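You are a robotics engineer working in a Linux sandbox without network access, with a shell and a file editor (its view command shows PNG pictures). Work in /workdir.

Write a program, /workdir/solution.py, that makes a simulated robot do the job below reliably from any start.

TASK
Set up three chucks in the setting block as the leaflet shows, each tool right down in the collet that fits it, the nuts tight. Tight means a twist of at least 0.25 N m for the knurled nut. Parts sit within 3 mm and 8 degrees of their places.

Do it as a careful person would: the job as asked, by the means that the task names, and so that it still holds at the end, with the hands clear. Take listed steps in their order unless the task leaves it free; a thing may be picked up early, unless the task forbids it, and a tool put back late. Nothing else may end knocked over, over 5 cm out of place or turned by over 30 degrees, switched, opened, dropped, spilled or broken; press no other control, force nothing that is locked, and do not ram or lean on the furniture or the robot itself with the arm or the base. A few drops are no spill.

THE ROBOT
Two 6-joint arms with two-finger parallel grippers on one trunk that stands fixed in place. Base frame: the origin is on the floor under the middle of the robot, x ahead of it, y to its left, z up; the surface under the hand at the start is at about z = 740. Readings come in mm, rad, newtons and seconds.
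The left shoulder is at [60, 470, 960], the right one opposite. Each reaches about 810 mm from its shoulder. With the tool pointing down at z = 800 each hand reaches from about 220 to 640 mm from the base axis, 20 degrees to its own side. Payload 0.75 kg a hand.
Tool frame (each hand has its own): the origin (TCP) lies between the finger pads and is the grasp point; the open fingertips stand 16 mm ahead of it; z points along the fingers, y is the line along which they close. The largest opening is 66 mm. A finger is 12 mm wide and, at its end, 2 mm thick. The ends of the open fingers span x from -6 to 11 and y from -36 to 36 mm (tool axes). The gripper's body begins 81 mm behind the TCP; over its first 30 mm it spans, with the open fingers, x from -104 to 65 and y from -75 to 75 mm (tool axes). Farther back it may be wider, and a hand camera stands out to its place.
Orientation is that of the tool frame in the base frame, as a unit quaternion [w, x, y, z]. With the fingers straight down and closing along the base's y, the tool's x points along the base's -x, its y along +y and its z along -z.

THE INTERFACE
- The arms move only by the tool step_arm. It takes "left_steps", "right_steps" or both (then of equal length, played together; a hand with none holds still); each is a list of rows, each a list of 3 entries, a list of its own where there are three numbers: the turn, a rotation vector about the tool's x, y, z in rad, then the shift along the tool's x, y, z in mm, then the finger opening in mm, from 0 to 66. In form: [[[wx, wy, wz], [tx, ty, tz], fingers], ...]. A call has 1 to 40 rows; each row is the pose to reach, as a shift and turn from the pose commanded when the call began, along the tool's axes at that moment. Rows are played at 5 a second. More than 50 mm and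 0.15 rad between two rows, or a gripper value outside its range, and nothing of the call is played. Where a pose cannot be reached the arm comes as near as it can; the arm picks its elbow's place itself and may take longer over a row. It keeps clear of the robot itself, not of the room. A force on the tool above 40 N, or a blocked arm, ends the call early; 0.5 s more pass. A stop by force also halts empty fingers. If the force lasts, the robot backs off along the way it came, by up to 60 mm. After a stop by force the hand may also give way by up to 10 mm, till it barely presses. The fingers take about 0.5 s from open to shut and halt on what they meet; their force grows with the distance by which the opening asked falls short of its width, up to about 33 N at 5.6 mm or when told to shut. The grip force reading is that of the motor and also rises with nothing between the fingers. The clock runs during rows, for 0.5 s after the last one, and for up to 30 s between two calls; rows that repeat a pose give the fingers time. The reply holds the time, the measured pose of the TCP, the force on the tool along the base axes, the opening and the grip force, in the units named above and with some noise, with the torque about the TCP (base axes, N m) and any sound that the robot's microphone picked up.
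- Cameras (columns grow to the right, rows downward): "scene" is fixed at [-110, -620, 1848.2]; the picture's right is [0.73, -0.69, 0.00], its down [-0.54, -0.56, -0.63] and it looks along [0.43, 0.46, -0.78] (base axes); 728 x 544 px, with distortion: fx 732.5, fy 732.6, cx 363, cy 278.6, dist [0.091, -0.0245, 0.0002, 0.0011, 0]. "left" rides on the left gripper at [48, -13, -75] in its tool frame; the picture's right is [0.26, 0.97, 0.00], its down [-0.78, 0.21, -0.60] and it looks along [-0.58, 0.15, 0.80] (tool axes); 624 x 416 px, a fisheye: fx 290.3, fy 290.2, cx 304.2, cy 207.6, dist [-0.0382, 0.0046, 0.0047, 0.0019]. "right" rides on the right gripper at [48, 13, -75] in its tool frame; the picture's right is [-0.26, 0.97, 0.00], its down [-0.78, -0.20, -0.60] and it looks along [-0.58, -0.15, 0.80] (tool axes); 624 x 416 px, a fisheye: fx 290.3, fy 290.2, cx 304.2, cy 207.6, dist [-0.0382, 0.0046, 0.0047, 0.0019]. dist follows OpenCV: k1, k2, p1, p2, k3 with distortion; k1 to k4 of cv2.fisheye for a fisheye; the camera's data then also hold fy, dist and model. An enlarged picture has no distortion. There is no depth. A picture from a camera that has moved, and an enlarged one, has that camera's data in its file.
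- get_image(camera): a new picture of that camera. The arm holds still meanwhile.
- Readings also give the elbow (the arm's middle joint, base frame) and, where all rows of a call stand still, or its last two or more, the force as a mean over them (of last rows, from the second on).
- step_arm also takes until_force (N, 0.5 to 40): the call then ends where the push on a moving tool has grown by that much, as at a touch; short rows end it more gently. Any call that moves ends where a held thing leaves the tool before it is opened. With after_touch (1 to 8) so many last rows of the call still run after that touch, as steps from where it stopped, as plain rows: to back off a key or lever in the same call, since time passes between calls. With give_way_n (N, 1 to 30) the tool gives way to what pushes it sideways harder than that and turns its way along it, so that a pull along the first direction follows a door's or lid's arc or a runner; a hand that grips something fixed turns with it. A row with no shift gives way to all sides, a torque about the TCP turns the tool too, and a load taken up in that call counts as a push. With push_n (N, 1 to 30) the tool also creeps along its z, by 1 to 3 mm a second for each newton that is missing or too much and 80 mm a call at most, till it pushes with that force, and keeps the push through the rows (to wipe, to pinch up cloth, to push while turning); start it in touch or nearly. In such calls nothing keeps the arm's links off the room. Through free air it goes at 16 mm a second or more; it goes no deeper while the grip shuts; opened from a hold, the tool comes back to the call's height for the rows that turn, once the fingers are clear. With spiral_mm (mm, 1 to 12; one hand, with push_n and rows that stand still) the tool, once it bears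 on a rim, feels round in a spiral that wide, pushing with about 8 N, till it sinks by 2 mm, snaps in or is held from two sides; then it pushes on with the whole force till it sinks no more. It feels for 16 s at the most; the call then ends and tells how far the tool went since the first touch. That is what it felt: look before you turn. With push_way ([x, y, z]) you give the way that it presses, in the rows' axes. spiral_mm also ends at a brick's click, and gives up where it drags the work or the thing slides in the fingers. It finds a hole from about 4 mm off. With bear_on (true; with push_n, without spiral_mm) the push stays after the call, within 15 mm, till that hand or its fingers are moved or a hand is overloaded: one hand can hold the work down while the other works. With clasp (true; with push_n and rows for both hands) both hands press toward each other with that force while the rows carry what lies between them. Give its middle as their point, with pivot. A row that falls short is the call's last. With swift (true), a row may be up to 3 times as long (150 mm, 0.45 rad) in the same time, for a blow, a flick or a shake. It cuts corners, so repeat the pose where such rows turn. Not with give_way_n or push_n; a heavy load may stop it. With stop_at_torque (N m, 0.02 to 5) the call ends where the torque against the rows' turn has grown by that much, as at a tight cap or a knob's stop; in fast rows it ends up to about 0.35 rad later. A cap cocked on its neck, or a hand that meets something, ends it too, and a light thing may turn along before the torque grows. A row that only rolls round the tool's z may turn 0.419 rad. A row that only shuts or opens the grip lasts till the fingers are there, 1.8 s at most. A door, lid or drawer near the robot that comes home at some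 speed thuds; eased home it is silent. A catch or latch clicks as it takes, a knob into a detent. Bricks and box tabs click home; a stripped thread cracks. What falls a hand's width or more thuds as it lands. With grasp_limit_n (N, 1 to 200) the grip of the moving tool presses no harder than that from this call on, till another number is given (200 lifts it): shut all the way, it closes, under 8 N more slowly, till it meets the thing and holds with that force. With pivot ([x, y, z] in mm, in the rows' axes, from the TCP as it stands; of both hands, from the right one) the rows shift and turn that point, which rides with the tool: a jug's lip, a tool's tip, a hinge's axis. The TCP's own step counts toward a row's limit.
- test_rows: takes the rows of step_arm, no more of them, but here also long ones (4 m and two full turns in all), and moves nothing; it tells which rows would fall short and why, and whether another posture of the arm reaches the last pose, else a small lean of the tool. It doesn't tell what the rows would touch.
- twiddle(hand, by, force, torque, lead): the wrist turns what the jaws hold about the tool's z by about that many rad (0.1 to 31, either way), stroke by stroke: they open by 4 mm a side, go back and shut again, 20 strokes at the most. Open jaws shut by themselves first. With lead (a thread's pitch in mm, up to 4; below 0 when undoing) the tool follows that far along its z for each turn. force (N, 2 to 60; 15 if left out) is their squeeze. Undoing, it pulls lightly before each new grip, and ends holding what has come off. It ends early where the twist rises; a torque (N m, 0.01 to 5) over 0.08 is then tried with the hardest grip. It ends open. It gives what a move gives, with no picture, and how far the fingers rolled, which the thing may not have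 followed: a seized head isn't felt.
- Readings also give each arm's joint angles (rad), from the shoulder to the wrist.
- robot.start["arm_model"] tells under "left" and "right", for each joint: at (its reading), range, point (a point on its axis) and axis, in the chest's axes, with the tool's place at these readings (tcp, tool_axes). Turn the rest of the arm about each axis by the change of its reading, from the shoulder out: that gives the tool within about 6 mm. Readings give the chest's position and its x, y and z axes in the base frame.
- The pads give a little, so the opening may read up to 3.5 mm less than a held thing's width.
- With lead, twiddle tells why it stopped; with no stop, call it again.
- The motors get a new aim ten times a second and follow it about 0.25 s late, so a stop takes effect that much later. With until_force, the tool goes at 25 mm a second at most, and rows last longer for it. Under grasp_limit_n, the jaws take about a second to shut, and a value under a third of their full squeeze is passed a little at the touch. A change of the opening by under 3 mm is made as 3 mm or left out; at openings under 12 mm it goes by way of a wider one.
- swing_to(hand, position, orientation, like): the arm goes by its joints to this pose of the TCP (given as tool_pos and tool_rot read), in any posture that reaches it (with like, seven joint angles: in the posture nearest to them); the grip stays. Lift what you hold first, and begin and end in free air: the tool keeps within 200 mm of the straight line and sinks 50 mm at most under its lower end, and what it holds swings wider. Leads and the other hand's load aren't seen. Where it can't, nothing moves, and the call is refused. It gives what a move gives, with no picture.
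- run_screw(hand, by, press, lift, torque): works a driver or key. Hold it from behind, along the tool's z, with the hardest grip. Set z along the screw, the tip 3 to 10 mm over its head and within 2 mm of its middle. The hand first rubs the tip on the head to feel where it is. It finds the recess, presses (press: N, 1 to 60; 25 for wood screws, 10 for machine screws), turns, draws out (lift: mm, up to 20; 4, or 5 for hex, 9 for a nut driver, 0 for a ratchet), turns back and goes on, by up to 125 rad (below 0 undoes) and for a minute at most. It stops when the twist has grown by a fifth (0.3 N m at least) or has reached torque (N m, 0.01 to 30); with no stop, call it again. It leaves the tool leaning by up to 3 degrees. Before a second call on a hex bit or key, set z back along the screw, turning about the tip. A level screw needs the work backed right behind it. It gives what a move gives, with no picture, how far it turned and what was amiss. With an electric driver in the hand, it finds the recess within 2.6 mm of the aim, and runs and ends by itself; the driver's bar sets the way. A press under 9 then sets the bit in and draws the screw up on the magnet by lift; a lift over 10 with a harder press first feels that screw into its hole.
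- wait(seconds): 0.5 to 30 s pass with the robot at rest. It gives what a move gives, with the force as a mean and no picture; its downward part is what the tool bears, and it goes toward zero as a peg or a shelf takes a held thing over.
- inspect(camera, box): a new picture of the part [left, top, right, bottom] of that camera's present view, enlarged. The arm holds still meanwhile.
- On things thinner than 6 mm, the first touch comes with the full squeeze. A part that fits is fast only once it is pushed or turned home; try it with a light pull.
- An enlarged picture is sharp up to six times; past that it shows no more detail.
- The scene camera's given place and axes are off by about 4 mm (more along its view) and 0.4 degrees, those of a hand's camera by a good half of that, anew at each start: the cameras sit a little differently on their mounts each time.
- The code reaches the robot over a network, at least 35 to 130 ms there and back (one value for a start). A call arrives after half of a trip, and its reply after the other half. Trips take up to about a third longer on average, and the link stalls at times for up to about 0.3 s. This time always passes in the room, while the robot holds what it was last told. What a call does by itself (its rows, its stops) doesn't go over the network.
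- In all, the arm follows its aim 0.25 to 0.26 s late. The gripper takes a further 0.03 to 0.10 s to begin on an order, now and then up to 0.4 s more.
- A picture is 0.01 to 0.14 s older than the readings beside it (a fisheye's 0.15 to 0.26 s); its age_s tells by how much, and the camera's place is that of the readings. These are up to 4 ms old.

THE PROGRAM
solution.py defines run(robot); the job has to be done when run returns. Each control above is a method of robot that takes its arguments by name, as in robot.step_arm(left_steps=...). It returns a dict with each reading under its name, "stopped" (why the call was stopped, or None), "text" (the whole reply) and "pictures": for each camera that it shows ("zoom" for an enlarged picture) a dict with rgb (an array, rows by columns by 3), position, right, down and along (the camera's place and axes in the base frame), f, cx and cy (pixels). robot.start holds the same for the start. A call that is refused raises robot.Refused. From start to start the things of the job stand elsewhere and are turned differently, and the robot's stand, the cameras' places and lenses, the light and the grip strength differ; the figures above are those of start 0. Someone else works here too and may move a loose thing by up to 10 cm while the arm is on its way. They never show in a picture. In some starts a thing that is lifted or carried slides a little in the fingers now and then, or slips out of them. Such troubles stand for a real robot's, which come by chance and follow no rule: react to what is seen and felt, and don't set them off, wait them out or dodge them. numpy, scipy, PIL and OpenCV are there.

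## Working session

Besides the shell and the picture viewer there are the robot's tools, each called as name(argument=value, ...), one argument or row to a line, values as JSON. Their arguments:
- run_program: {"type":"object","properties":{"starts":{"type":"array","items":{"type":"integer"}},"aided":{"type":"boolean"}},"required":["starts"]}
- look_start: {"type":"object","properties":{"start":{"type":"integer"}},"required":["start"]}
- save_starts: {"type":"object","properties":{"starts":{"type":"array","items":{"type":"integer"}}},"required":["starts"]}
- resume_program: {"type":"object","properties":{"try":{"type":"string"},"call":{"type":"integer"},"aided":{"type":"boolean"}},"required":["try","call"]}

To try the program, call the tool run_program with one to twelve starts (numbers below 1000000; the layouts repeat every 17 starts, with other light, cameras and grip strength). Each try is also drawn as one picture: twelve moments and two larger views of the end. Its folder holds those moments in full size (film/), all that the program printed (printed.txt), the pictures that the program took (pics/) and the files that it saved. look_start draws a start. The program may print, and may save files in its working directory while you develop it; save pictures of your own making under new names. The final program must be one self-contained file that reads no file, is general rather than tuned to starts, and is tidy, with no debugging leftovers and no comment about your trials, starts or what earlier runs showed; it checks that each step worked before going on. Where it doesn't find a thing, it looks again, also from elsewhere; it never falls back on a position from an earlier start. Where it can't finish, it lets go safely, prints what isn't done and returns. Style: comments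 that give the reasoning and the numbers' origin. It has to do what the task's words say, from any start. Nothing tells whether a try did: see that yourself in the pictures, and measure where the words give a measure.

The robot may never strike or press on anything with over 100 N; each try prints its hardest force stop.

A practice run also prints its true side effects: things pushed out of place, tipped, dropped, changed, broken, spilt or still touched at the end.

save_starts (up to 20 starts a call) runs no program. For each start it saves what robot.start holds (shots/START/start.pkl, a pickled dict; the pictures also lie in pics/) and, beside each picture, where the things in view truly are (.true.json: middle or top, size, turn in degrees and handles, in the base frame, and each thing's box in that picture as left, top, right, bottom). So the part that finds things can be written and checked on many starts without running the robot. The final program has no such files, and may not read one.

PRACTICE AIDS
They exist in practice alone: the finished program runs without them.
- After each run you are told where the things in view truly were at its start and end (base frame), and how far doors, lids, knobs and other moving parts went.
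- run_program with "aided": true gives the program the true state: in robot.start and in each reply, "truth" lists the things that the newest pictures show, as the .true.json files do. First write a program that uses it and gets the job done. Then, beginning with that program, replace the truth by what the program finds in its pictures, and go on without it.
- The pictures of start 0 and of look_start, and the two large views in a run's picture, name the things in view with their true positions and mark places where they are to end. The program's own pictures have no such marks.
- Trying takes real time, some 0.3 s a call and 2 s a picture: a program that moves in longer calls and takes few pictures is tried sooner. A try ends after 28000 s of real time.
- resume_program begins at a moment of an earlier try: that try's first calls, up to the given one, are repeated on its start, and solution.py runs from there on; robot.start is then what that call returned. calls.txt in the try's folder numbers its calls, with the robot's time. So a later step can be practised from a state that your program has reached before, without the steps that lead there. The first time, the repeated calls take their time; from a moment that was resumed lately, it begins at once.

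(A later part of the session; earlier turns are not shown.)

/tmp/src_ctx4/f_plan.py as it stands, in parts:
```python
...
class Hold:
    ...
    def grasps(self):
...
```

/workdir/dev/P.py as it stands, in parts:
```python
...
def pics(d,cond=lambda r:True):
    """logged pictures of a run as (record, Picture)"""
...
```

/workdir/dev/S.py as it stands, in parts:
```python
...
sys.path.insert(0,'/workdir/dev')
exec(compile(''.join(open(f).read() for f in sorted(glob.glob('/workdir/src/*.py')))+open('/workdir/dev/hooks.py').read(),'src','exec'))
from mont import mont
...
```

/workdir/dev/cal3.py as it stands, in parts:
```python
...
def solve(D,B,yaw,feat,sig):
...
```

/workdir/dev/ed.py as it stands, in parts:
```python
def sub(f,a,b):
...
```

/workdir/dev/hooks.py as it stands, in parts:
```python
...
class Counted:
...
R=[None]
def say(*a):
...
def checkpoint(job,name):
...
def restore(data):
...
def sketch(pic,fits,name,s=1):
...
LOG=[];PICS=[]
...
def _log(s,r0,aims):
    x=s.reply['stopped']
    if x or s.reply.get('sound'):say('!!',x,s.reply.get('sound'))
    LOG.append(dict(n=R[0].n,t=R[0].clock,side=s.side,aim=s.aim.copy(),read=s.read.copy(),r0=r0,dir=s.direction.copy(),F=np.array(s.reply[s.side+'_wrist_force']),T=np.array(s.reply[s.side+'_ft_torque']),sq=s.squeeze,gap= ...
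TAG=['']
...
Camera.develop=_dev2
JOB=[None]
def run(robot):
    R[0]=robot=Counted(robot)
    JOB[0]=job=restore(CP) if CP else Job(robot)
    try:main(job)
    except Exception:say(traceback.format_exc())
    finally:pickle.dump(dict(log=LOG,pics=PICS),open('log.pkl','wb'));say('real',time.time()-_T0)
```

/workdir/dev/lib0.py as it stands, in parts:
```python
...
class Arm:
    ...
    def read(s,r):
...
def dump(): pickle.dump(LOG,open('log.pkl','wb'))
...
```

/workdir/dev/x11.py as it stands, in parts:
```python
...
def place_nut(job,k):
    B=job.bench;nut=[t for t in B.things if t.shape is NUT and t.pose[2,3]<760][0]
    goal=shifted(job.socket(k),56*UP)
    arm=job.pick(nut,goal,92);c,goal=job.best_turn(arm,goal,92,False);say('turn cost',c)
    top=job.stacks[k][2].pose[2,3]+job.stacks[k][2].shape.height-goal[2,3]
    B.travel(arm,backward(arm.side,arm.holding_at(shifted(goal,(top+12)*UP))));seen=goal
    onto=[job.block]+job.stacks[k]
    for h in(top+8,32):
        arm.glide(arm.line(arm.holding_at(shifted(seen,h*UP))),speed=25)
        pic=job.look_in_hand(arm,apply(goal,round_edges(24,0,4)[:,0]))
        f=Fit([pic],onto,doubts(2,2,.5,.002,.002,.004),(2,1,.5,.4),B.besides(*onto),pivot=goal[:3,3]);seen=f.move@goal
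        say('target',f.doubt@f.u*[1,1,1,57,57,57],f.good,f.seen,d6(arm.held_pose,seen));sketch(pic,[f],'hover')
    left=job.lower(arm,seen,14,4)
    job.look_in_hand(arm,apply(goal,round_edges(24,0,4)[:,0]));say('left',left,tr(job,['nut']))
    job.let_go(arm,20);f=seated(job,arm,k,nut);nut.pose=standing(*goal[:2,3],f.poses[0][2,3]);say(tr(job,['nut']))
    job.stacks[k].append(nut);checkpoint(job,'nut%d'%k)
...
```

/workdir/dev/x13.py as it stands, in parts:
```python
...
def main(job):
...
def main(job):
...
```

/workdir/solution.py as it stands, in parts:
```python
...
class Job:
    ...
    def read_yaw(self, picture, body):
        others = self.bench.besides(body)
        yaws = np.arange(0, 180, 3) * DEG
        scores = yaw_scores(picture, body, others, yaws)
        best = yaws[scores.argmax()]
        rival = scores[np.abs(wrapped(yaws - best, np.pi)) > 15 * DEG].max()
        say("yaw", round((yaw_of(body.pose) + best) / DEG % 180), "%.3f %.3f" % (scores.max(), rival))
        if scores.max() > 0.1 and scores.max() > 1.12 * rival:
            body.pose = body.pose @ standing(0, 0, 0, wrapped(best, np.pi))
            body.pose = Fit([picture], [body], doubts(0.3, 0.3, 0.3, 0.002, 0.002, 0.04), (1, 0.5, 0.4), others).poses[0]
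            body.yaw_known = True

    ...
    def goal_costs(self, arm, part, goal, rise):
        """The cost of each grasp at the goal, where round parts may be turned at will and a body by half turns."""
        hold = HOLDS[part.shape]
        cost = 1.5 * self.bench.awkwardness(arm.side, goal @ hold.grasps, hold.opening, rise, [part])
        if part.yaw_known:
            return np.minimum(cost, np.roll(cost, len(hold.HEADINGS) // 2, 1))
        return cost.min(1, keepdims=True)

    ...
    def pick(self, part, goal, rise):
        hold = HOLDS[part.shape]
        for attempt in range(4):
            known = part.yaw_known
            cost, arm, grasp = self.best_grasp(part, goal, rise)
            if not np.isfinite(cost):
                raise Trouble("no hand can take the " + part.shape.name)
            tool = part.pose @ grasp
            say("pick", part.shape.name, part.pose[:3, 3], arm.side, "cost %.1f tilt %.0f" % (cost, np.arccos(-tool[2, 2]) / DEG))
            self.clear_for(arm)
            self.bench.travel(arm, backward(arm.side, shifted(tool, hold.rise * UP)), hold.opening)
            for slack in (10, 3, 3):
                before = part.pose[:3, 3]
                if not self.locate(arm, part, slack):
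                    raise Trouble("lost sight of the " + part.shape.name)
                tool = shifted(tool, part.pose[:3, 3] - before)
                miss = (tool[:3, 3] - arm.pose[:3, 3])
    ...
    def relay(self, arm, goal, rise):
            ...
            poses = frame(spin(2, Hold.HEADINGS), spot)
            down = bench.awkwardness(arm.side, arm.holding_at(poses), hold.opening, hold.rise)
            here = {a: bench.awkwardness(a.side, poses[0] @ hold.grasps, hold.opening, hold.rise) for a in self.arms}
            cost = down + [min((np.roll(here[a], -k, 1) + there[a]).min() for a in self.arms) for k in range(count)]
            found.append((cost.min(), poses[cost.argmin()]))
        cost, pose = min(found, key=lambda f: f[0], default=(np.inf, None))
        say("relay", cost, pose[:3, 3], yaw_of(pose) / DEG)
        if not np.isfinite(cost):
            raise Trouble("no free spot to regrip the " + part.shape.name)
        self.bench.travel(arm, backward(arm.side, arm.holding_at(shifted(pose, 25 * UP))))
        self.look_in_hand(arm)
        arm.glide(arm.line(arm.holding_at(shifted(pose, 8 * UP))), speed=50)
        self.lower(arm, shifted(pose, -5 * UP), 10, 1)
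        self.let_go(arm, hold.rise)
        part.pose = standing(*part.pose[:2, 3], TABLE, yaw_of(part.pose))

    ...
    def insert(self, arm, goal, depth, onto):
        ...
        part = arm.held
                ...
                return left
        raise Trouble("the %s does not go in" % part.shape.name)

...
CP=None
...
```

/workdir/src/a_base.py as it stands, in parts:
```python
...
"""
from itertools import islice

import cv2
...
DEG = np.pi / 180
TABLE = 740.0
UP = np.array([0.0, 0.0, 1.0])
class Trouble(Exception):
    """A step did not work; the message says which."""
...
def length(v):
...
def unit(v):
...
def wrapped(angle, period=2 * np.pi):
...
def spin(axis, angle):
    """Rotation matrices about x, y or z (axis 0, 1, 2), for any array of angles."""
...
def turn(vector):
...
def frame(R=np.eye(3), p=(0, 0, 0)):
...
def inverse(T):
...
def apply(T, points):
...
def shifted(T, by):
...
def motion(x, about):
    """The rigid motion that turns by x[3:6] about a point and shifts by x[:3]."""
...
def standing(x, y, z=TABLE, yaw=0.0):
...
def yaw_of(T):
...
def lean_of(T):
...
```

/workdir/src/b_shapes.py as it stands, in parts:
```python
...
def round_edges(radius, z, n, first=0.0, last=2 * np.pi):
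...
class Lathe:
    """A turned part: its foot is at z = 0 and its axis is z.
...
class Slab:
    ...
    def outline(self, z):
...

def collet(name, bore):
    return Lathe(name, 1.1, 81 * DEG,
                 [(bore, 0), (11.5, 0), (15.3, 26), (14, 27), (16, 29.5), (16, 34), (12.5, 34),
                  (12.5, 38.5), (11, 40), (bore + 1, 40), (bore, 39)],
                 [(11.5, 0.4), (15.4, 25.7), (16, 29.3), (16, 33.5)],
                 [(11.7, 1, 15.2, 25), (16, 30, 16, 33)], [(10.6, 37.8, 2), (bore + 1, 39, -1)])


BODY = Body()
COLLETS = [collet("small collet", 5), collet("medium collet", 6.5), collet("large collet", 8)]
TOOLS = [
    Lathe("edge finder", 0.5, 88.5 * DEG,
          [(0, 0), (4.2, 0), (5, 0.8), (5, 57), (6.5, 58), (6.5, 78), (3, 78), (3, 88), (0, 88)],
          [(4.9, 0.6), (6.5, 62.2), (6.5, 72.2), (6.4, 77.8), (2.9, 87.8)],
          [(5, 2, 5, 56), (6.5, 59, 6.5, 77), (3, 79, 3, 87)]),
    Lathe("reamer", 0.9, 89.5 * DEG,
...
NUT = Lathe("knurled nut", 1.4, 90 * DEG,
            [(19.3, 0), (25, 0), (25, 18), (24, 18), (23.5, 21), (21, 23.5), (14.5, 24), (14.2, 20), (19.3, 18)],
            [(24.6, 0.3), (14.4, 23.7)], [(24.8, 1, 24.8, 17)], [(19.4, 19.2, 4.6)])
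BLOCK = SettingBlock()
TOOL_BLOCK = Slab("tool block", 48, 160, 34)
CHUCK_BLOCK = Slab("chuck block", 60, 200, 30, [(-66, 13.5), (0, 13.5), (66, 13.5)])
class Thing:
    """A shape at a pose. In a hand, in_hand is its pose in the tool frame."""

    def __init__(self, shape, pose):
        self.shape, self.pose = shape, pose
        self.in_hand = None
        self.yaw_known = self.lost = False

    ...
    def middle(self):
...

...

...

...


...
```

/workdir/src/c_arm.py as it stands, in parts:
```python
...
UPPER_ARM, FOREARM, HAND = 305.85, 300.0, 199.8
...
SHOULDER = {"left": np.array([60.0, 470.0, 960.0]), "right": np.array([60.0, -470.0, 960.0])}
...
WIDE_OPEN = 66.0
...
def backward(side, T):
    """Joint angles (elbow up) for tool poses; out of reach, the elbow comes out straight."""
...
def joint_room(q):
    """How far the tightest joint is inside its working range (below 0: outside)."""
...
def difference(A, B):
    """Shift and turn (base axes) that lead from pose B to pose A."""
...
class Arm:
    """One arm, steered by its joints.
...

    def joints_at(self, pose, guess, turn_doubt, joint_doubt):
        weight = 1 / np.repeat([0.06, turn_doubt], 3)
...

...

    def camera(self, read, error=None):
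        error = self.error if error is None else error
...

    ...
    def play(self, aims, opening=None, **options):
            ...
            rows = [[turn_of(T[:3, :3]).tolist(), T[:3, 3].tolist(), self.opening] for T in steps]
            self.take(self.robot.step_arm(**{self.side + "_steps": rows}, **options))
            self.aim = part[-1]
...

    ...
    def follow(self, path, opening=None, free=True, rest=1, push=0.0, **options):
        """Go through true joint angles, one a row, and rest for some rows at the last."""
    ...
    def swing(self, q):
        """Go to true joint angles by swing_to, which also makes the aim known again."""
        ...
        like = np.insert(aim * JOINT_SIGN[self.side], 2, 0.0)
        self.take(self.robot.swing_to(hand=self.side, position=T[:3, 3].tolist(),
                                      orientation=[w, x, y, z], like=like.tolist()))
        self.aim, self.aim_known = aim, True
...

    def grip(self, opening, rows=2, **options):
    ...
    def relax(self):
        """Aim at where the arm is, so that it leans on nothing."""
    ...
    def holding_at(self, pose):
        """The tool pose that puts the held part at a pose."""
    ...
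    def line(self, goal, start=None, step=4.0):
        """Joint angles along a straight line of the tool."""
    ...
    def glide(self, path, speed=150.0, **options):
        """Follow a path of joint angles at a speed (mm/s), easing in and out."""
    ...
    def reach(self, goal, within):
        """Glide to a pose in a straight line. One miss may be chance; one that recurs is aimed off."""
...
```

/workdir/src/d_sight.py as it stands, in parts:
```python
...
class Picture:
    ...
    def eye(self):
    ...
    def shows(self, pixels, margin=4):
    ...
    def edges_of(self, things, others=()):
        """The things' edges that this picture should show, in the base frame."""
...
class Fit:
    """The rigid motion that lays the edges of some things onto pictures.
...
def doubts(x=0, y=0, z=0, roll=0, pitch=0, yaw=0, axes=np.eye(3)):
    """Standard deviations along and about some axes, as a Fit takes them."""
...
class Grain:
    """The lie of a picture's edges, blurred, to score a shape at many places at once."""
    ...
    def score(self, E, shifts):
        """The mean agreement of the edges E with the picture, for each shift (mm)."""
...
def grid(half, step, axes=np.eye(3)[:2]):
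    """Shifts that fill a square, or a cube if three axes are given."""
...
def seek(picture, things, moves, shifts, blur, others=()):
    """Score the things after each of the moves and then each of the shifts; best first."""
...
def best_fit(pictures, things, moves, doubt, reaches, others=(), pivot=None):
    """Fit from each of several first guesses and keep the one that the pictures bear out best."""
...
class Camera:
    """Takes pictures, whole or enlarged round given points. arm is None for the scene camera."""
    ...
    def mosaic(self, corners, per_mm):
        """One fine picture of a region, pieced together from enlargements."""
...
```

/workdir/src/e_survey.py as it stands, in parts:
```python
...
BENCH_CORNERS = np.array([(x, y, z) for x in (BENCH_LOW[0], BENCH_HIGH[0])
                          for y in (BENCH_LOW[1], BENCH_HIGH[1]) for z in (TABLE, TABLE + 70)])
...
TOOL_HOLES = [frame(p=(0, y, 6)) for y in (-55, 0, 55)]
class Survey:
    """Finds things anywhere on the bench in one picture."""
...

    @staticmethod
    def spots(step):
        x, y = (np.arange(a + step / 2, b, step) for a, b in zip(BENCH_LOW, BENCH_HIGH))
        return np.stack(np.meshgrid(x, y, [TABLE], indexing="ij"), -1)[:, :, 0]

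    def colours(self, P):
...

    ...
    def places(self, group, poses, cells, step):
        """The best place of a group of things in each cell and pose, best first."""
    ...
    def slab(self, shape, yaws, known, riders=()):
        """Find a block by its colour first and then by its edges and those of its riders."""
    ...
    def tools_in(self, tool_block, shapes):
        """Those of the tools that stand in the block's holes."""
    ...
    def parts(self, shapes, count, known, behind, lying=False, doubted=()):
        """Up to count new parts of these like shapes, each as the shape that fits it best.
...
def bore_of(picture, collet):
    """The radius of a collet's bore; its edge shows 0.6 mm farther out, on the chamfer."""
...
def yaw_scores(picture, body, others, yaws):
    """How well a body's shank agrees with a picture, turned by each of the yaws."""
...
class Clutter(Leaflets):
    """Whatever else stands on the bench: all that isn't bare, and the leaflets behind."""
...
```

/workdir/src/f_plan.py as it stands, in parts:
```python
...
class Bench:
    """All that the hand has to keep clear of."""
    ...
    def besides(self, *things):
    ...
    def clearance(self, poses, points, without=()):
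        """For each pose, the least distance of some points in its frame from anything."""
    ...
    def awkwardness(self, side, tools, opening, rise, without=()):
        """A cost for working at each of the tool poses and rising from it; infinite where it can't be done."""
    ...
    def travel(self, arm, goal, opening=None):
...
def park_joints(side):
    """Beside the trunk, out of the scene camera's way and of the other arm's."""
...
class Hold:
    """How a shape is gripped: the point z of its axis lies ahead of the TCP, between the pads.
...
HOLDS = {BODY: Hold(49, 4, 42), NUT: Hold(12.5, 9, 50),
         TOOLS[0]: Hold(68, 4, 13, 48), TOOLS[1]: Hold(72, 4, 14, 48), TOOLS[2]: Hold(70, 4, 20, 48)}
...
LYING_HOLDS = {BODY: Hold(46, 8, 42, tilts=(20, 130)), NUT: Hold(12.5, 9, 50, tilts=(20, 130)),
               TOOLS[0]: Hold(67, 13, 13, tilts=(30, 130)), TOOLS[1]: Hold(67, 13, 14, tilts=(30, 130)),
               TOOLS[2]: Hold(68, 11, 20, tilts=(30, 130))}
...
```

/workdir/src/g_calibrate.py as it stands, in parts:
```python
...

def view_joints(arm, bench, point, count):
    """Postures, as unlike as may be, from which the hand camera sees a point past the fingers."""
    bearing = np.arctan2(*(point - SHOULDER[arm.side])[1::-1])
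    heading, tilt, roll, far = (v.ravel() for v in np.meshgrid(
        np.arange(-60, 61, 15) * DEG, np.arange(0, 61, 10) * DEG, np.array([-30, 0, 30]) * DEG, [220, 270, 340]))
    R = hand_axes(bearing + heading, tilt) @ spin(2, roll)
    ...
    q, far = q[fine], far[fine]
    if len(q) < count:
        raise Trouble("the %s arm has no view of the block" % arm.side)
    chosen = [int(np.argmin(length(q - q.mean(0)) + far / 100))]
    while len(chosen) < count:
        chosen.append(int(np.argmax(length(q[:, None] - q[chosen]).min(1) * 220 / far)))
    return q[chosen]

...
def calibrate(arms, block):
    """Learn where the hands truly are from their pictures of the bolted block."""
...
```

```bash
cd /workdir; cat > src/h_job.py <<'EOF'
# ------------------------------------------------------------------- the work

# The leaflet's chucks T1 to T3, each from the bottom up.
CHUCKS = [(BODY, collet, tool, NUT) for collet, tool in zip(COLLETS, TOOLS)]
LIKE_PARTS = [([NUT], 3), ([BODY], 3), (COLLETS, 3)] + [([tool], 1) for tool in TOOLS]


class Workplace:
    """The arms and what is known of the bench; it keeps that knowledge up to date."""

    def __init__(self, robot):
        self.arms = [Arm(robot, side) for side in ("right", "left")]
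        self.scene = Camera(robot)
        self.block = self.overview = None
        self.bench = Bench([])
        self.stacks = [[], [], []]
        self.misses = []          # tool poses from which a part was not where it should be

    def prepare(self):
        """Find the setting block, and bring both hands and the scene camera to agree on it."""
        for arm in self.arms:
            arm.swing(park_joints(arm.side))
        yaws = np.arange(-12, 13, 2) * DEG
        self.block = (Survey(self.scene.take()).slab(BLOCK, yaws, [])
                      or Survey(self.scene.mosaic(BENCH_CORNERS, 1.2)).slab(BLOCK, yaws, []))
        if not self.block:
            raise Trouble("the setting block is not in sight")
        calibrate(self.arms, self.block)
        self.bench = Bench([self.block])
        view, block = self.scene.view, self.block
        picture = self.scene.take(apply(block.pose, BLOCK.outline(BLOCK.height)[:, 0]), 25)
        shift = seek(picture, [block], [np.eye(4)], grid(30, 1.5), 1.0)[0][:3, 3]
        doubt = doubts(3, 3, 5, 0.005, 0.005, 0.005, view.pose[:3, :3])
        fit = Fit([picture], [block], doubt, (3, 2, 1, 0.6), pivot=view.eye,
                  start=np.r_[np.linalg.solve(doubt[:3, :3], shift), 0, 0, 0])
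        view.pose = inverse(fit.move) @ view.pose

    def socket(self, k):
        """The pose of a body that is home in socket k, a little deeper if anything."""
        return self.block.pose @ frame(p=(0, BLOCK.SOCKETS[k], BLOCK.height + 1 - BODY.SHANK_LENGTH))

    def on_block(self, thing):
        return any(length((thing.pose - self.socket(k))[:2, 3]) < 15 for k in range(3))

    def park(self, but=None):
        for arm in self.arms:
            if arm is not but and np.abs(arm.joints - park_joints(arm.side)).max() > 0.1:
                self.bench.travel(arm, park_joints(arm.side))

    def find(self, shape):
        """The part of this shape to fit next. It looks again if need be, at last with the hands."""
        if not self.spares(shape) or self.disturbed():
            self.survey()
        if not self.spares(shape):
            self.search(shape)
        if not self.spares(shape):
            raise Trouble("no %s is in sight" % shape.name)
        # One that is stuck in the chuck comes first. Else from left to right, as the sockets go.
        return max(self.spares(shape), key=lambda part: (self.on_block(part), part.pose[1, 3]))

    def spares(self, shape):
        return [t for t in self.bench.things if t.shape is shape and not t.lost and t not in sum(self.stacks, [])]

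    def disturbed(self):
        """Whether a loose thing has left its place, as far as the arms leave the bench in view."""
        if any(thing.lost for thing in self.bench.things):
            return True
        picture = self.scene.take()
        grain, links = Grain(picture, 0.5), np.vstack([arm.links() for arm in self.arms])
        for thing in self.bench.things:
            beside = length(np.cross(links - thing.middle, unit(picture.eye - thing.middle))).min()
            if beside > 100 + thing.shape.radius and not self.on_block(thing):
                E = picture.edges_of([thing], self.bench.besides(thing))
                # A thing in its place scores 0.35 or more, the bare bench 0.15 at most.
                if len(E) > 15 and grain.score(E, grid(6, 1.5)).max() < 0.22:
                    say("GONE", thing.shape.name, thing.middle, grain.score(E, grid(6, 1.5)).max())
                    return True
        return False

    def survey(self):
        """Find anew all that stands or lies loose on the bench."""
        self.park()
        self.overview = Survey(self.scene.mosaic(BENCH_CORNERS, 1.6))
        self.complete(self.overview, [t for t in self.bench.things if self.on_block(t) and not t.lost])
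        self.name_collets()

    def search(self, shape):
        """Look over the bench with the hands' cameras, which see past what hides it from the scene camera."""
        for arm, ys in zip(self.arms, ((-330, -100), (50, 260))):
            self.park(but=arm)
            for point in [np.array([x, y, TABLE]) for y in ys for x in (350, 560)]:
                for q in view_joints(arm, self.bench, point, 1):
                    self.bench.travel(arm, q, WIDE_OPEN)
                    self.complete(Survey(arm.eye.take()), self.bench.things)
                if self.spares(shape):
                    return

    def complete(self, survey, known):
        """Add to the known things those that are missing and that the survey shows."""
        known, yaws = list(known), np.arange(0, 180, 3) * DEG

        def having(shapes):
            return [t for t in known if t.shape in shapes]

        for shape, riders in ((TOOL_BLOCK, [Thing(TOOLS[1], hole) for hole in TOOL_HOLES]), (CHUCK_BLOCK, [])):
            if not having([shape]):
                known += filter(None, [survey.slab(shape, yaws, known, riders)])
        for tool_block in having([TOOL_BLOCK]):
            known += survey.tools_in(tool_block, [tool for tool in TOOLS if not having([tool])])
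        # The leaflet's drawings of the parts must not be taken for parts.
        behind = max(Clutter(self.overview, self.block, known).foot - 30, self.block.pose[0, 3] + 105)
        for lying in (False, True):
            for shapes, count in LIKE_PARTS:
                if len(having(shapes)) < count:
                    free = [s for s in shapes if len(shapes) == 1 or not having([s])]
                    known += survey.parts(free, count - len(having(shapes)), known, behind, lying,
                                          [tool[:3, 3] for tool in self.misses])
        self.bench = Bench(known, Clutter(self.overview, self.block, known))
        say("survey", behind, [(t.shape.name[:8], *np.round(t.middle[:2]).tolist()) + (() if t.upright else ("lying",)) for t in known])

    def name_collets(self):
        """Tell the loose collets apart by their bores; a lying one is what is left over."""
        collets = [t for t in self.bench.things if t.shape in COLLETS]
        loose = [t for t in collets if not self.on_block(t)]
        shapes = [s for s in COLLETS if s not in [t.shape for t in collets if t not in loose]]
        bores = {}
        for collet in [t for t in loose if t.upright]:
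            picture = self.scene.take(collet.middle[None])
            collet.pose = Fit([picture], [collet], doubts(2, 2, 1), (1.5, 1, 0.6), self.bench.besides(collet)).poses[0]
            bores[collet] = bore_of(picture, collet)
        say("bores", list(bores.values()))
        names = min(permutations(shapes, len(loose)),
                    key=lambda order: sum((bores.get(t, s.bore) - s.bore) ** 2 for t, s in zip(loose, order)))
        for collet, shape in zip(loose, names):
            collet.shape = shape

    def locate(self, arm, part, slack):
        """Find a resting part within slack of its place; returns the hand's picture, or None."""
        others = self.bench.besides(part)
        picture = arm.eye.take(part.points, slack + 3)
        turns = [motion(np.r_[0, 0, 0, a * UP], part.middle) for a in ([0] if part.upright else np.arange(-4, 5) * 0.03)]
        doubt = doubts(2, 2, 2, 0.006, 0.006) if part.upright else doubts(2, 2, 2, 0.03, 0.03, 0.03)
        moves = seek(picture, [part], turns, grid(slack, 0.7), 0.5, others)[:2]
        fit = best_fit([picture], [part], moves, doubt, (1.5, 1, 0.7, 0.5, 0.4), others)
        say("locate", part.shape.name, fit.poses[0][:3, 3] - part.pose[:3, 3], fit.good, fit.seen)
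        if fit.share < 0.5:
            sketch(picture, [fit], "unfound")
            return None
        part.pose = fit.poses[0]
        if part.shape is BODY:
            self.read_yaw(picture, part)
        return picture

    def read_yaw(self, picture, body):
        """Turn a body's pose so that its flats lie as the picture shows them, if it shows them clearly."""
        others, yaws = self.bench.besides(body), np.arange(0, 180, 3) * DEG
        scores = yaw_scores(picture, body, others, yaws)
        best = yaws[scores.argmax()]
        rival = scores[np.abs(wrapped(yaws - best, np.pi)) > 15 * DEG].max()
        say("yaw", round(wrapped(best, np.pi) / DEG), "%.3f %.3f" % (scores.max(), rival))
        if scores.max() > 0.1 and scores.max() > 1.12 * rival:
            body.pose = body.pose @ standing(0, 0, 0, wrapped(best, np.pi))
            doubt = doubts(0.3, 0.3, 0.3, 0.002, 0.002, 0.04, body.pose[:3, :3])
            body.pose = Fit([picture], [body], doubt, (1, 0.5, 0.4), others).poses[0]
            body.yaw_known = True

    def look_in_hand(self, arm, also=np.zeros((0, 3)), fresh=False):
        """Measure how the part sits in the fingers. Returns the picture, which also takes in
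        some points, or None if it doesn't show the part."""
        part, others = arm.held, self.bench.besides(arm.held)
        part.pose = arm.held_pose
        slide = 0.0 if fresh else 35.0
        picture = arm.eye.take(np.vstack([part.points, part.points - slide / 2 * UP, also]), 3)
        part.pose, axes, tcp = arm.held_pose, arm.pose[:3, :3], arm.pose[:3, 3]
        # Between flat pads a part can only slide along them and swivel about the line that joins them.
        doubt = doubts(1, 2 if fresh else 0.2, 1, 0.01 if fresh else 0.002, 0.02, 0.01 if fresh else 0.002, axes)
        if part.shape is BODY:
            doubt = np.hstack([doubt, doubts(yaw=0.05 if fresh else 0.01, axes=part.pose[:3, :3])])
        fit = Fit([picture], [part], doubt, (2, 1, 0.5, 0.4) if fresh else (1, 0.5, 0.4), others, tcp)
        if not fresh:
            swivels = [motion(np.r_[0, 0, 0, a * axes[:, 1]], tcp) for a in np.arange(-16, 17) * 2 * DEG]
            slides = grid(slide, 1.0, [np.cross(axes[:, 1], UP), UP])
            slides = slides[(slides[:, 2] < 12) & (length(slides[:, :2]) < 8)]
            moves = seek(picture, [part], swivels, slides, 0.5, others)[:3]
            slid = best_fit([picture], [part], moves, doubt, (1.5, 1, 0.5, 0.4), others, tcp)
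            fit = slid if slid.merit > 1.2 * fit.merit else fit
        say("in hand", difference(inverse(arm.pose) @ fit.poses[0], part.in_hand) * [1, 1, 1, 57, 57, 57], fit.good, fit.seen)
        if fit.share < 0.45:
            sketch(picture, [fit], "unheld")
            return None
        part.pose = fit.poses[0]
        if part.shape is BODY and not part.yaw_known:
            self.read_yaw(picture, part)
        part.in_hand = inverse(arm.pose) @ part.pose
        return picture

    def align(self, picture, things, about):
        """The small motion that brings the block and what is on it to where a picture shows them."""
        fit = Fit([picture], things, doubts(2, 2, 0.5, 0.002, 0.002, 0.004), (2, 1, 0.5, 0.4),
                  self.bench.besides(*things), about)
        say("align", fit.doubt @ fit.u * [1, 1, 1, 57, 57, 57], fit.good, fit.seen)
        return fit.move if fit.share > 0.3 else np.eye(4)

    def look_on_block(self, arm, part, seat):
        """Measure a part that should be at a seat against what is under it; tells whether it is seen."""
        under = [t for t in self.bench.besides(part) if self.on_block(t) and not t.lost]
        part.pose = seat
        picture = arm.eye.take(part.points, 14)
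        picture.pose = inverse(self.align(picture, under, seat[:3, 3])) @ picture.pose
        others = self.bench.besides(part)
        moves = [np.eye(4)] + seek(picture, [part], [np.eye(4)], np.arange(-6, 35, 0.4)[:, None] * UP, 0.4, others)
        fit = best_fit([picture], [part], moves, doubts(0.5, 0.5, 2, 0.02, 0.02), (1.5, 1, 0.5, 0.4), others)
        say("SEATED", part.shape.name, difference(fit.poses[0], seat) * [1, 1, 1, 57, 57, 57], fit.good, fit.seen)
        sketch(picture, [fit], "seated")
        part.pose = fit.poses[0]
        return fit.share > 0.5


EOF
cat > src/i_work.py <<'EOF'
# How a part goes into its place.
#   height: of its foot above the socket's floor, once it is there
#   short:  it is let go this far above that; below 0 it is aimed deeper, to be sure that it bears
#   depth:  how far above that aim it meets the rim
#   push:   the most that it is pushed with (N); from about 11 N on it would slide in the fingers
#   slack:  how far off its height it may be measured afterwards
Seat = namedtuple("Seat", "height short depth push slack")
# A collet's last 6 mm are left to its weight: the fingers would meet the body's rim.
SEATS = [Seat(0, 0, 31, 6, 2.5), Seat(40, 6, 20, 6, 3.5), Seat(40, 0, 40, 6, 2.2), Seat(61.5, -4, 10.5, 4, 2.2)]
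ON_BENCH, IN_TOOL_BLOCK = Seat(0, -5, 13, 2, 0), Seat(0, -2, 30, 5, 0)


class Handling(Workplace):
    """Picks parts up, carries them and puts them into their places."""

    DETOUR = 8.0          # the cost of setting a part down for another grasp

    def goal_costs(self, arm, part, hold, goal, rise):
        """The cost of each grasp at the goal, where round parts may be turned at will and a body by half turns."""
        cost = 1.5 * self.bench.awkwardness(arm.side, goal @ hold.grasps, hold.opening, rise, [part])
        if part.yaw_known:
            return np.minimum(cost, np.roll(cost, len(hold.HEADINGS) // 2, 1))
        return cost.min(1, keepdims=True)

    def best_grasp(self, part, hold, goal, rise):
        """The arm and the grasp that suit both the part's place and its goal."""
        found, tools = [], part.pose @ hold.grasps
        for arm in self.arms:
            cost = self.bench.awkwardness(arm.side, tools, hold.opening, hold.rise)
            # A grasp that doesn't suit the goal still serves to set the part down elsewhere.
            cost += np.minimum(self.goal_costs(arm, part, hold, goal, rise), self.DETOUR)
            for miss in self.misses:
                # After a miss, come from another side: the camera then has another view.
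                alike = (tools[..., :3, :3] * miss[:3, :3]).sum((-1, -2)) > 2.8
                cost += 3 * (alike & (length(tools[..., :3, 3] - miss[:3, 3]) < 30))
            found.append((cost.min(), arm, hold.grasps.reshape(-1, 4, 4)[cost.argmin()]))
        cost, arm, grasp = min(found, key=lambda f: f[0])
        say("grasp", part.shape.name, part.middle, arm.side, "cost %.1f tilt %.0f" % (cost, np.arccos(-grasp[2, 2]) / DEG))
        if not np.isfinite(cost):
            part.lost = True
            raise Trouble("no hand can take the " + part.shape.name)
        return arm, grasp

    def hover(self, part, hold, goal, rise):
        """Bring an open hand over the part and see just where it is; returns the arm and the tool's pose to grip at."""
        for _ in range(3):
            arm, grasp = self.best_grasp(part, hold, goal, rise)
            planned, known = part.pose, part.yaw_known
            self.park(but=arm)
            self.bench.travel(arm, backward(arm.side, shifted(planned @ grasp, hold.rise * UP)), hold.opening)
            picture = self.locate(arm, part, 12)
            if picture is None:
                part.lost = True
                self.misses.append(planned @ grasp)
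                raise Trouble("the %s is not where it was" % part.shape.name)
            if part.shape in COLLETS and part.upright:
                self.check_bore(picture, part)
            # A body's flats show only from near by, and they may call for another grasp.
            if part.yaw_known == known and length(difference(part.pose, planned)[3:]) < 0.2:
                return arm, part.pose @ grasp
        raise Trouble("the %s's flats are not clear" % part.shape.name)

    def check_bore(self, picture, collet):
        bore = bore_of(picture, collet)
        say("bore", bore, collet.shape.bore, unit(picture.eye - collet.middle)[2])
        others = [t for shape in COLLETS for t in self.spares(shape) if t is not collet]
        for other in others:
            if abs(bore - other.shape.bore) < 0.5:
                collet.shape, other.shape = other.shape, collet.shape
                raise Trouble("this is the " + collet.shape.name)

    def pick(self, part, goal, rise):
        """Take a part with a grasp that suits its goal, and lift it; returns the arm."""
        hold = (HOLDS if part.upright else LYING_HOLDS)[part.shape]
        arm, tool = self.hover(part, hold, goal, rise)
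        if length((tool - arm.pose)[:2, 3]) > 4:
            arm.glide(arm.line(shifted(tool, hold.rise * UP)), speed=60)
        arm.glide(arm.line(tool), speed=60)
        before = part.middle
        self.locate(arm, part, 3)
        tool = shifted(tool, part.middle - before)
        if length((tool - arm.pose)[:3, 3]) > 2.5:
            arm.reach(tool, 2.5)
        arm.grip(0)
        say("gap", arm.gap, arm.squeeze)
        if not -4.5 < arm.gap - hold.width < 2:
            part.lost = True
            raise Trouble("the fingers did not close on the " + part.shape.name)
        part.in_hand, arm.held = inverse(arm.pose) @ part.pose, part
        self.look_in_hand(arm, fresh=True)
        part.home = part.pose
        arm.rise(rise - 20 if self.on_block(part) else hold.rise)
        if self.look_in_hand(arm) is None or hold.slide(part) > 10:
            raise Trouble("the %s has slid in the fingers" % part.shape.name)
        return arm

    def best_turn(self, arm, goal, rise):
        """The cost of the goal for the held part, and the goal turned about its axis as suits the hand."""
        part = arm.held
        goals = goal @ frame(spin(2, np.array([0, np.pi]) if part.shape is BODY else Hold.HEADINGS))
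        cost = self.bench.awkwardness(arm.side, arm.holding_at(goals), HOLDS[part.shape].opening, rise)
        return cost.min(), goals[cost.argmin()]

    def free_spots(self, radius, arms):
        """A few bare spots on the bench, apart from each other, that suit the arms."""
        spots = np.c_[grid(320, 20, np.eye(2)) + (400, 0), np.full(1024, TABLE)]
        spots = spots[(spots[:, 0] > max(270, self.block.pose[0, 3] - 220)) & (spots[:, 0] < 500)]
        disc = grid(radius, 9)[length(grid(radius, 9)) < radius + 3]
        spots = spots[self.bench.clearance(frame(p=spots + 10 * UP), disc) > 5]
        # Both hands are most at ease some 480 mm from their shoulders.
        order = sum((length((spots - SHOULDER[arm.side])[:, :2]) - 480) ** 2 for arm in arms)
        found = []
        while len(found) < 6 and np.isfinite(order).any():
            found.append(spots[order.argmin()])
            order[length(spots - found[-1]) < 55] = np.inf
        return found

    def relay(self, arm, goal, rise):
        """Set the held part on a free spot from which a better grasp leads to the goal."""
        part, bench, hold = arm.held, self.bench, HOLDS[arm.held.shape]
        there = {a: self.goal_costs(a, part, hold, goal, rise) for a in self.arms}
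        taker, found = min(self.arms, key=lambda a: there[a].min()), []
        for spot in self.free_spots(max(45, part.shape.height / 2 + 10), (arm, taker)):
            poses = frame(spin(2, Hold.HEADINGS), spot)
            if part.shape not in TOOLS:
                here = {a: bench.awkwardness(a.side, poses[0] @ hold.grasps, hold.opening, hold.rise) for a in self.arms}
                cost = bench.awkwardness(arm.side, arm.holding_at(poses), hold.opening, hold.rise) + [
                    min((np.roll(here[a], -k, 1) + there[a]).min() for a in self.arms) for k in range(len(poses))]
                found.append((cost.min(), poses[cost.argmin()]))
            if lean_of(part.home) > 30 * DEG:
                # If this grasp can't stand it up, lay it down with its foot away from the taker.
                poses = poses @ shifted(part.home, -np.r_[Thing(part.shape, part.home).middle[:2], TABLE])
                cost = (bench.awkwardness(arm.side, arm.holding_at(poses), hold.opening, hold.rise)
                        + 20 + 5 * poses[:, :2, 2] @ unit((spot - SHOULDER[taker.side])[:2]))
                found.append((cost.min(), poses[cost.argmin()]))
        cost, pose = min(found, key=lambda f: f[0], default=(np.inf, None))
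        if not np.isfinite(cost):
            raise Trouble("no free spot to regrip the " + part.shape.name)
        say("relay", cost, pose[:3, 3], yaw_of(pose) / DEG, lean_of(pose) / DEG)
        self.set_down(arm, pose, ON_BENCH)

    def set_down(self, arm, pose, seat):
        part = arm.held
        self.insert(arm, pose, seat, [])
        part.pose = shifted(pose, (part.pose - pose)[:3, 3] * [1, 1, 0])

    def clear_height(self, goal, seat, onto):
        """How far above its aim a part's foot is clear of all that it goes into or over."""
        tops = [t.pose[2, 3] + t.shape.height - goal[2, 3] for t in onto]
        return max([seat.depth] + tops)

    def insert(self, arm, pose, seat, onto):
        """Put the held part at a pose and let go. onto: the things there, to aim by."""
        part, goal = arm.held, shifted(pose, seat.short * UP)
        clear, aim = self.clear_height(goal, seat, onto), goal
        miss = difference(arm.held_pose, goal)
        if length(miss[:2]) > 8 or length(miss[3:]) > 0.2:
            self.bench.travel(arm, backward(arm.side, arm.holding_at(shifted(goal, (clear + 30) * UP))))
            self.look_in_hand(arm)
        # A nut stops for a look above the tool, and again above the thread.
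        heights = [clear + 9] * (clear > seat.depth + 10) + [seat.depth + 9] * 8
        for tries, height in enumerate(heights):
            if tries or onto or arm.held_pose[2, 3] - goal[2, 3] > height:
                arm.glide(arm.line(arm.holding_at(shifted(aim, height * UP))), speed=30 if height < clear else 50)
            if onto:
                # If it has bounced off the rim three times, the flats may have been misread.
                part.yaw_known &= tries != 3
                picture = self.look_in_hand(arm, apply(goal, round_edges(24, seat.depth, 4)[:, 0]))
                if picture is None:
                    raise Trouble("the %s is not seen in the fingers" % part.shape.name)
                aim = self.align(picture, onto, goal[:3, 3]) @ goal
            # It is in once it has got past the chamfers.
            if height < seat.depth + 10 and self.lower(arm, aim, seat) < seat.depth - 3.5:
                self.let_go(arm)
                return
        raise Trouble("the %s does not go in" % part.shape.name)

    def lower(self, arm, goal, seat):
        """Lower the held part in short steps, pushing harder where it is held up; returns how far it stays above."""
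        push, lowest, stalls = 0.0, np.inf, 0
        while True:
            left = arm.held_pose[2, 3] - goal[2, 3]
            say("  lower", difference(arm.held_pose, goal) * [1, 1, 1, 57, 57, 57], push, arm.reply[arm.side + "_wrist_force"])
            if left < lowest - 1:
                push, lowest, stalls = min(max(push - 2, 0), 2), left, 0
            else:
                push, stalls = push + 1.5 * (left < seat.depth + 3), stalls + 1
            if left < 0.7 or push > seat.push or stalls > 7:
                return left
            step = arm.holding_at(shifted(goal, (left - 3) * UP))
            arm.follow([backward(arm.side, step)], free=left > seat.depth + 6, push=push)

    def let_go(self, arm):
        """Ease off first: a hand that opens under load lurches down."""
        part = arm.held
        arm.relax()
        part.pose, part.in_hand, arm.held = arm.held_pose, None, None
        arm.grip(HOLDS[part.shape].opening)
        arm.rise(HOLDS[part.shape].rise)

    def put_in(self, part, pose, seat, onto):
        """Fetch a part and put it at a pose on the block; returns the arm, which waits above it."""
        goal = shifted(pose, seat.short * UP)
        rise = self.clear_height(goal, seat, onto) + 30
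        for regrips in range(4):
            upright = part.upright
            arm = self.pick(part, goal, rise)
            cost, turned = self.best_turn(arm, goal, rise)
            say("turn cost", cost)
            # A tool can't be stood on the bench; any other part that lay is stood up first.
            if cost < (15 if part.shape in TOOLS else 0 if not upright else 10 if regrips else 4):
                self.insert(arm, shifted(turned, -seat.short * UP), seat, onto)
                return arm
            self.relay(arm, goal, rise)
        raise Trouble("no grasp brings the %s to the block" % part.shape.name)

    def withdraw(self):
        """After trouble: put back what is held, and take the hands up out of the work."""
        for arm in self.arms:
            for _ in range(4):
                try:
                    self.back_out(arm)
                    break
                except Trouble as trouble:
                    print(trouble)

    def back_out(self, arm):
        part = arm.held
        if not part and arm.opening == 0 and arm.gap > 2.5:
            arm.grip(arm.gap + 10)
        # At a height of 920 the hand and what it holds are clear of the tallest chuck.
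        if arm.pose[2, 3] < 910 and not (part and length((arm.held_pose - part.home)[:2, 3]) < 8):
            arm.rise(920 - arm.pose[2, 3])
        if part:
            raised = lean_of(part.home) < 30 * DEG and part.shape in TOOLS
            self.set_down(arm, part.home, IN_TOOL_BLOCK if raised else ON_BENCH)


EOF
cat > src/j_screw.py <<'EOF'
class Job(Handling):
    """Builds up the chucks, checks each part and tightens the nuts."""

    TRIES = 7
    PITCH = 1.5
    TIGHT_HEIGHT = 57.3       # of a nut's foot above the socket's floor, about three turns down the thread
    STROKE_OPENING = 59.0

    def __init__(self, robot):
        super().__init__(robot)
        self.tight = [False] * 3

    def fit_next(self, k):
        """Fit the next part of chuck k, and see that it is home."""
        stack = self.stacks[k]
        shape, seat = CHUCKS[k][len(stack)], SEATS[len(stack)]
        pose = shifted(self.socket(k), seat.height * UP)
        for _ in range(self.TRIES):
            part = None
            try:
                part = self.find(shape)
                arm = self.put_in(part, pose, seat, [self.block] + stack)
                part.lost = not self.look_on_block(arm, part, frame(part.pose[:3, :3], pose[:3, 3]))
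            except Trouble as trouble:
                print("T%d: %s" % (k + 1, trouble))
                self.withdraw()
                if not part or not self.near(part, pose):
                    continue
                part.lost = True
            # A part that slipped over the chuck may have fallen into it.
            if part.lost and not self.look_again(part, pose):
                continue
            miss = difference(part.pose, pose)
            if abs(miss[2]) < seat.slack and length(miss[:2]) < 3 and lean_of(part.pose) < 3 * DEG:
                part.pose = pose if shape is not NUT else shifted(pose, miss[2] * UP)
                stack.append(part)
                return
            print("T%d: the %s is not home" % (k + 1, shape.name))
        raise Trouble("the %s could not be fitted" % shape.name)

    @staticmethod
    def near(part, pose):
        return part.shape in (BODY, NUT, *COLLETS, *TOOLS) and length((part.pose - pose)[:2, 3]) < 20

    def look_again(self, part, pose):
        """Look for a part at its seat from up to three other places."""
        arm = min(self.arms, key=lambda a: length(pose[:3, 3] - SHOULDER[a.side]))
        self.park(but=arm)
        for q in view_joints(arm, self.bench, Thing(part.shape, pose).middle, 3, (150, 190)):
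            self.bench.travel(arm, q, WIDE_OPEN)
            if self.look_on_block(arm, part, pose):
                part.lost = False
                break
        return not part.lost

    def best_sweep(self, nut):
        """The arm, the tilt, the first heading and the length of the longest stroke, up to a quarter turn."""
        hold, found = HOLDS[NUT], []
        for arm in self.arms:
            costs = self.bench.awkwardness(arm.side, standing(*nut.pose[:3, 3]) @ hold.grasps, self.STROKE_OPENING, 0)
            for tilt, cost in zip(hold.tilts, costs):
                for k, first in enumerate(hold.HEADINGS):
                    run = np.roll(cost, -k - 1)[::-1][:19]
                    steps = np.argmax(np.r_[run, np.inf] > 4.5) - 1
                    if steps > 1 and self.can_rise(arm, standing(*nut.pose[:3, 3]) @ hold.grasp(first, tilt)):
                        found.append((steps - run[:steps + 1].mean(), arm, tilt, first, steps * 5 * DEG))
        if not found:
            raise Trouble("no hand can turn the nut")
        return max(found, key=lambda f: f[0])[1:]

    @staticmethod
    def can_rise(arm, tool):
        return joint_room(backward(arm.side, shifted(tool, np.array([[20], [40]]) * UP))).min() > 0

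    def screw(self, nut):
        """Turn a nut, stroke by stroke, until two strokes in a row are stopped by its twist.

        The block is too far off for a hand straight above it, which twiddle needs. So the
        tilted hand swings round the nut's axis instead. Returns the arm, which waits above.
        """
        hold = HOLDS[NUT]
        arm, tilt, first, span = self.best_sweep(nut)
        say("sweep", arm.side, tilt / DEG, first / DEG, span / DEG)

        def at(headings, rise=0.0):
            return shifted(standing(*nut.pose[:3, 3]) @ hold.grasp(headings, tilt), rise * UP)

        self.park(but=arm)
        self.bench.travel(arm, backward(arm.side, at(first, hold.rise)), self.STROKE_OPENING)
        self.locate(arm, nut, 4)
        arm.glide(arm.line(at(first, hold.rise - 15)), speed=50)
        arm.glide(arm.line(at(first)), speed=50)
        self.locate(arm, nut, 2)
        turned = stops = 0
        while stops < 2 and turned < 9 * np.pi:
            if length((at(first) - arm.pose)[:3, 3]) > 3:
                arm.reach(at(first), 3)
            arm.grip(0)
            if abs(arm.gap - hold.width) > 4:
                raise Trouble("the fingers did not close on the nut")
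            # Near the seat the strokes are short: fingers that slip for long work their way off the nut.
            stroke = min(span, 25 * DEG) if stops or turned > 6.3 * np.pi else span
            path = at(np.linspace(first, first - stroke, 20), np.linspace(0, -1, 20)[:, None])
            start = arm.pose
            stopped = arm.glide(backward(arm.side, path), speed=100, free=False, stop_at_torque=self.twist(arm))
            made = -difference(arm.pose, start)[5]
            say("stroke %.0f" % (made / DEG), stopped, difference(arm.pose, at(first - made))[:3], arm.squeeze, arm.reply[arm.side + "_ft_torque"])
            stops = (stops + 1 if made < 20 * DEG else 1) if stopped else 0
            turned += made
            nut.pose = shifted(nut.pose, -min(made, max(6.2 * np.pi - turned + made, 0)) / (2 * np.pi) * self.PITCH * UP)
            arm.grip(self.STROKE_OPENING)
            if not arm.aim_known:
                arm.swing(arm.joints)
            arm.glide(backward(arm.side, at(np.linspace(first - made, first, 20))), speed=150)
        say("turns", turned / 2 / np.pi)
        arm.rise(hold.rise)
        if stops < 2:
            raise Trouble("the nut does not come tight")
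        return arm

    @staticmethod
    def twist(arm):
        """The twist to stop at. The pads slip on the knurl at about 0.02 N m for each newton
        of the grip; it has to be well under that, and above the 0.25 N m asked for."""
        return float(np.clip(0.016 * arm.squeeze, 0.27, 0.4))

    def tighten(self, k):
        nut = self.stacks[k][-1]
        seat = shifted(self.socket(k), self.TIGHT_HEIGHT * UP)
        for _ in range(3):
            try:
                arm = self.screw(nut)
            except Trouble as trouble:
                print("T%d: %s" % (k + 1, trouble))
                self.withdraw()
                continue
            # A nut that binds on its way would stand higher.
            nut.lost = not self.look_on_block(arm, nut, seat)
            seen = not nut.lost or self.look_again(nut, seat)
            nut.pose, nut.lost = shifted(seat, (nut.pose - seat)[2, 3] * seen * UP), False
            if seen and nut.pose[2, 3] - seat[2, 3] < 1.8:
                self.tight[k] = True
                return
            print("T%d: the nut is not seen right down" % (k + 1))
        raise Trouble("the nut could not be tightened")

    def work(self):
        """The leaflet's steps: all bodies, all collets, all tools, then each nut."""
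        self.prepare()
        for stage in range(4):
            for k in range(3):
                self.fit_next(k)
                checkpoint(self, "%d%d" % (stage, k))
                if stage == 3:
                    self.tighten(k)

    def undone(self):
        return ["T%d: %s" % (k + 1, ", ".join([s.name for s in CHUCKS[k][len(self.stacks[k]):]] + ["tightening"]))
                for k in range(3) if not self.tight[k]]


def run(robot):
    job = Job(robot)
    try:
        job.work()
    except Trouble as trouble:
        print("Giving up:", trouble)
        job.withdraw()
    try:
        job.park()
    except Trouble as trouble:
        print(trouble)
    print("Not done - " + "; ".join(job.undone()) if job.undone() else "All three chucks are set up and tight.")
EOF
python3 - <<'EOF'
import sys;sys.path.insert(0,'dev')
from ed import sub
sub('src/a_base.py','from itertools import islice\n','from collections import namedtuple\nfrom itertools import islice, permutations\n')
sub('src/b_shapes.py','''def collet(name, bore):
    return Lathe(name, 1.1, 81 * DEG,
                 [(bore, 0), (11.5, 0), (15.3, 26), (14, 27), (16, 29.5), (16, 34), (12.5, 34),
                  (12.5, 38.5), (11, 40), (bore + 1, 40), (bore, 39)],
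                 [(11.5, 0.4), (15.4, 25.7), (16, 29.3), (16, 33.5)],
                 [(11.7, 1, 15.2, 25), (16, 30, 16, 33)], [(10.6, 37.8, 2), (bore + 1, 39, -1)])
''','''class Collet(Lathe):
    def __init__(self, name, bore):
        super().__init__(
            name, 1.1, 81 * DEG,
            [(bore, 0), (11.5, 0), (15.3, 26), (14, 27), (16, 29.5), (16, 34), (12.5, 34),
             (12.5, 38.5), (11, 40), (bore + 1, 40), (bore, 39)],
            [(11.5, 0.4), (15.4, 25.7), (16, 29.3), (16, 33.5)],
            [(11.7, 1, 15.2, 25), (16, 30, 16, 33)], [(10.6, 37.8, 2), (bore + 1, 39, -1)])
        self.bore = bore
''')
sub('src/b_shapes.py','[collet("small collet", 5), collet("medium collet", 6.5), collet("large collet", 8)]','[Collet("small collet", 5), Collet("medium collet", 6.5), Collet("large collet", 8)]')
sub('src/b_shapes.py','''"""A shape at a pose. In a hand, in_hand is its pose in the tool frame."""''','''"""A shape at a pose. While it is held, in_hand is its pose in the tool frame and home
    where it was taken from. A lost thing may be anywhere."""''')
sub('src/b_shapes.py','self.in_hand = None\n','self.in_hand = self.home = None\n')
sub('src/c_arm.py','''    def camera(self, read''','''    def links(self):
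        """Points along the arm, from the shoulder to the fingertips."""
        wrist, tips = apply(self.pose, [(0, 0, -HAND), (0, 0, 16)])
        corners = [SHOULDER[self.side], self.reply[self.side + "_elbow"], wrist, tips]
        return np.concatenate([np.linspace(a, b, 10) for a, b in zip(corners, corners[1:])])

    def camera(self, read''')
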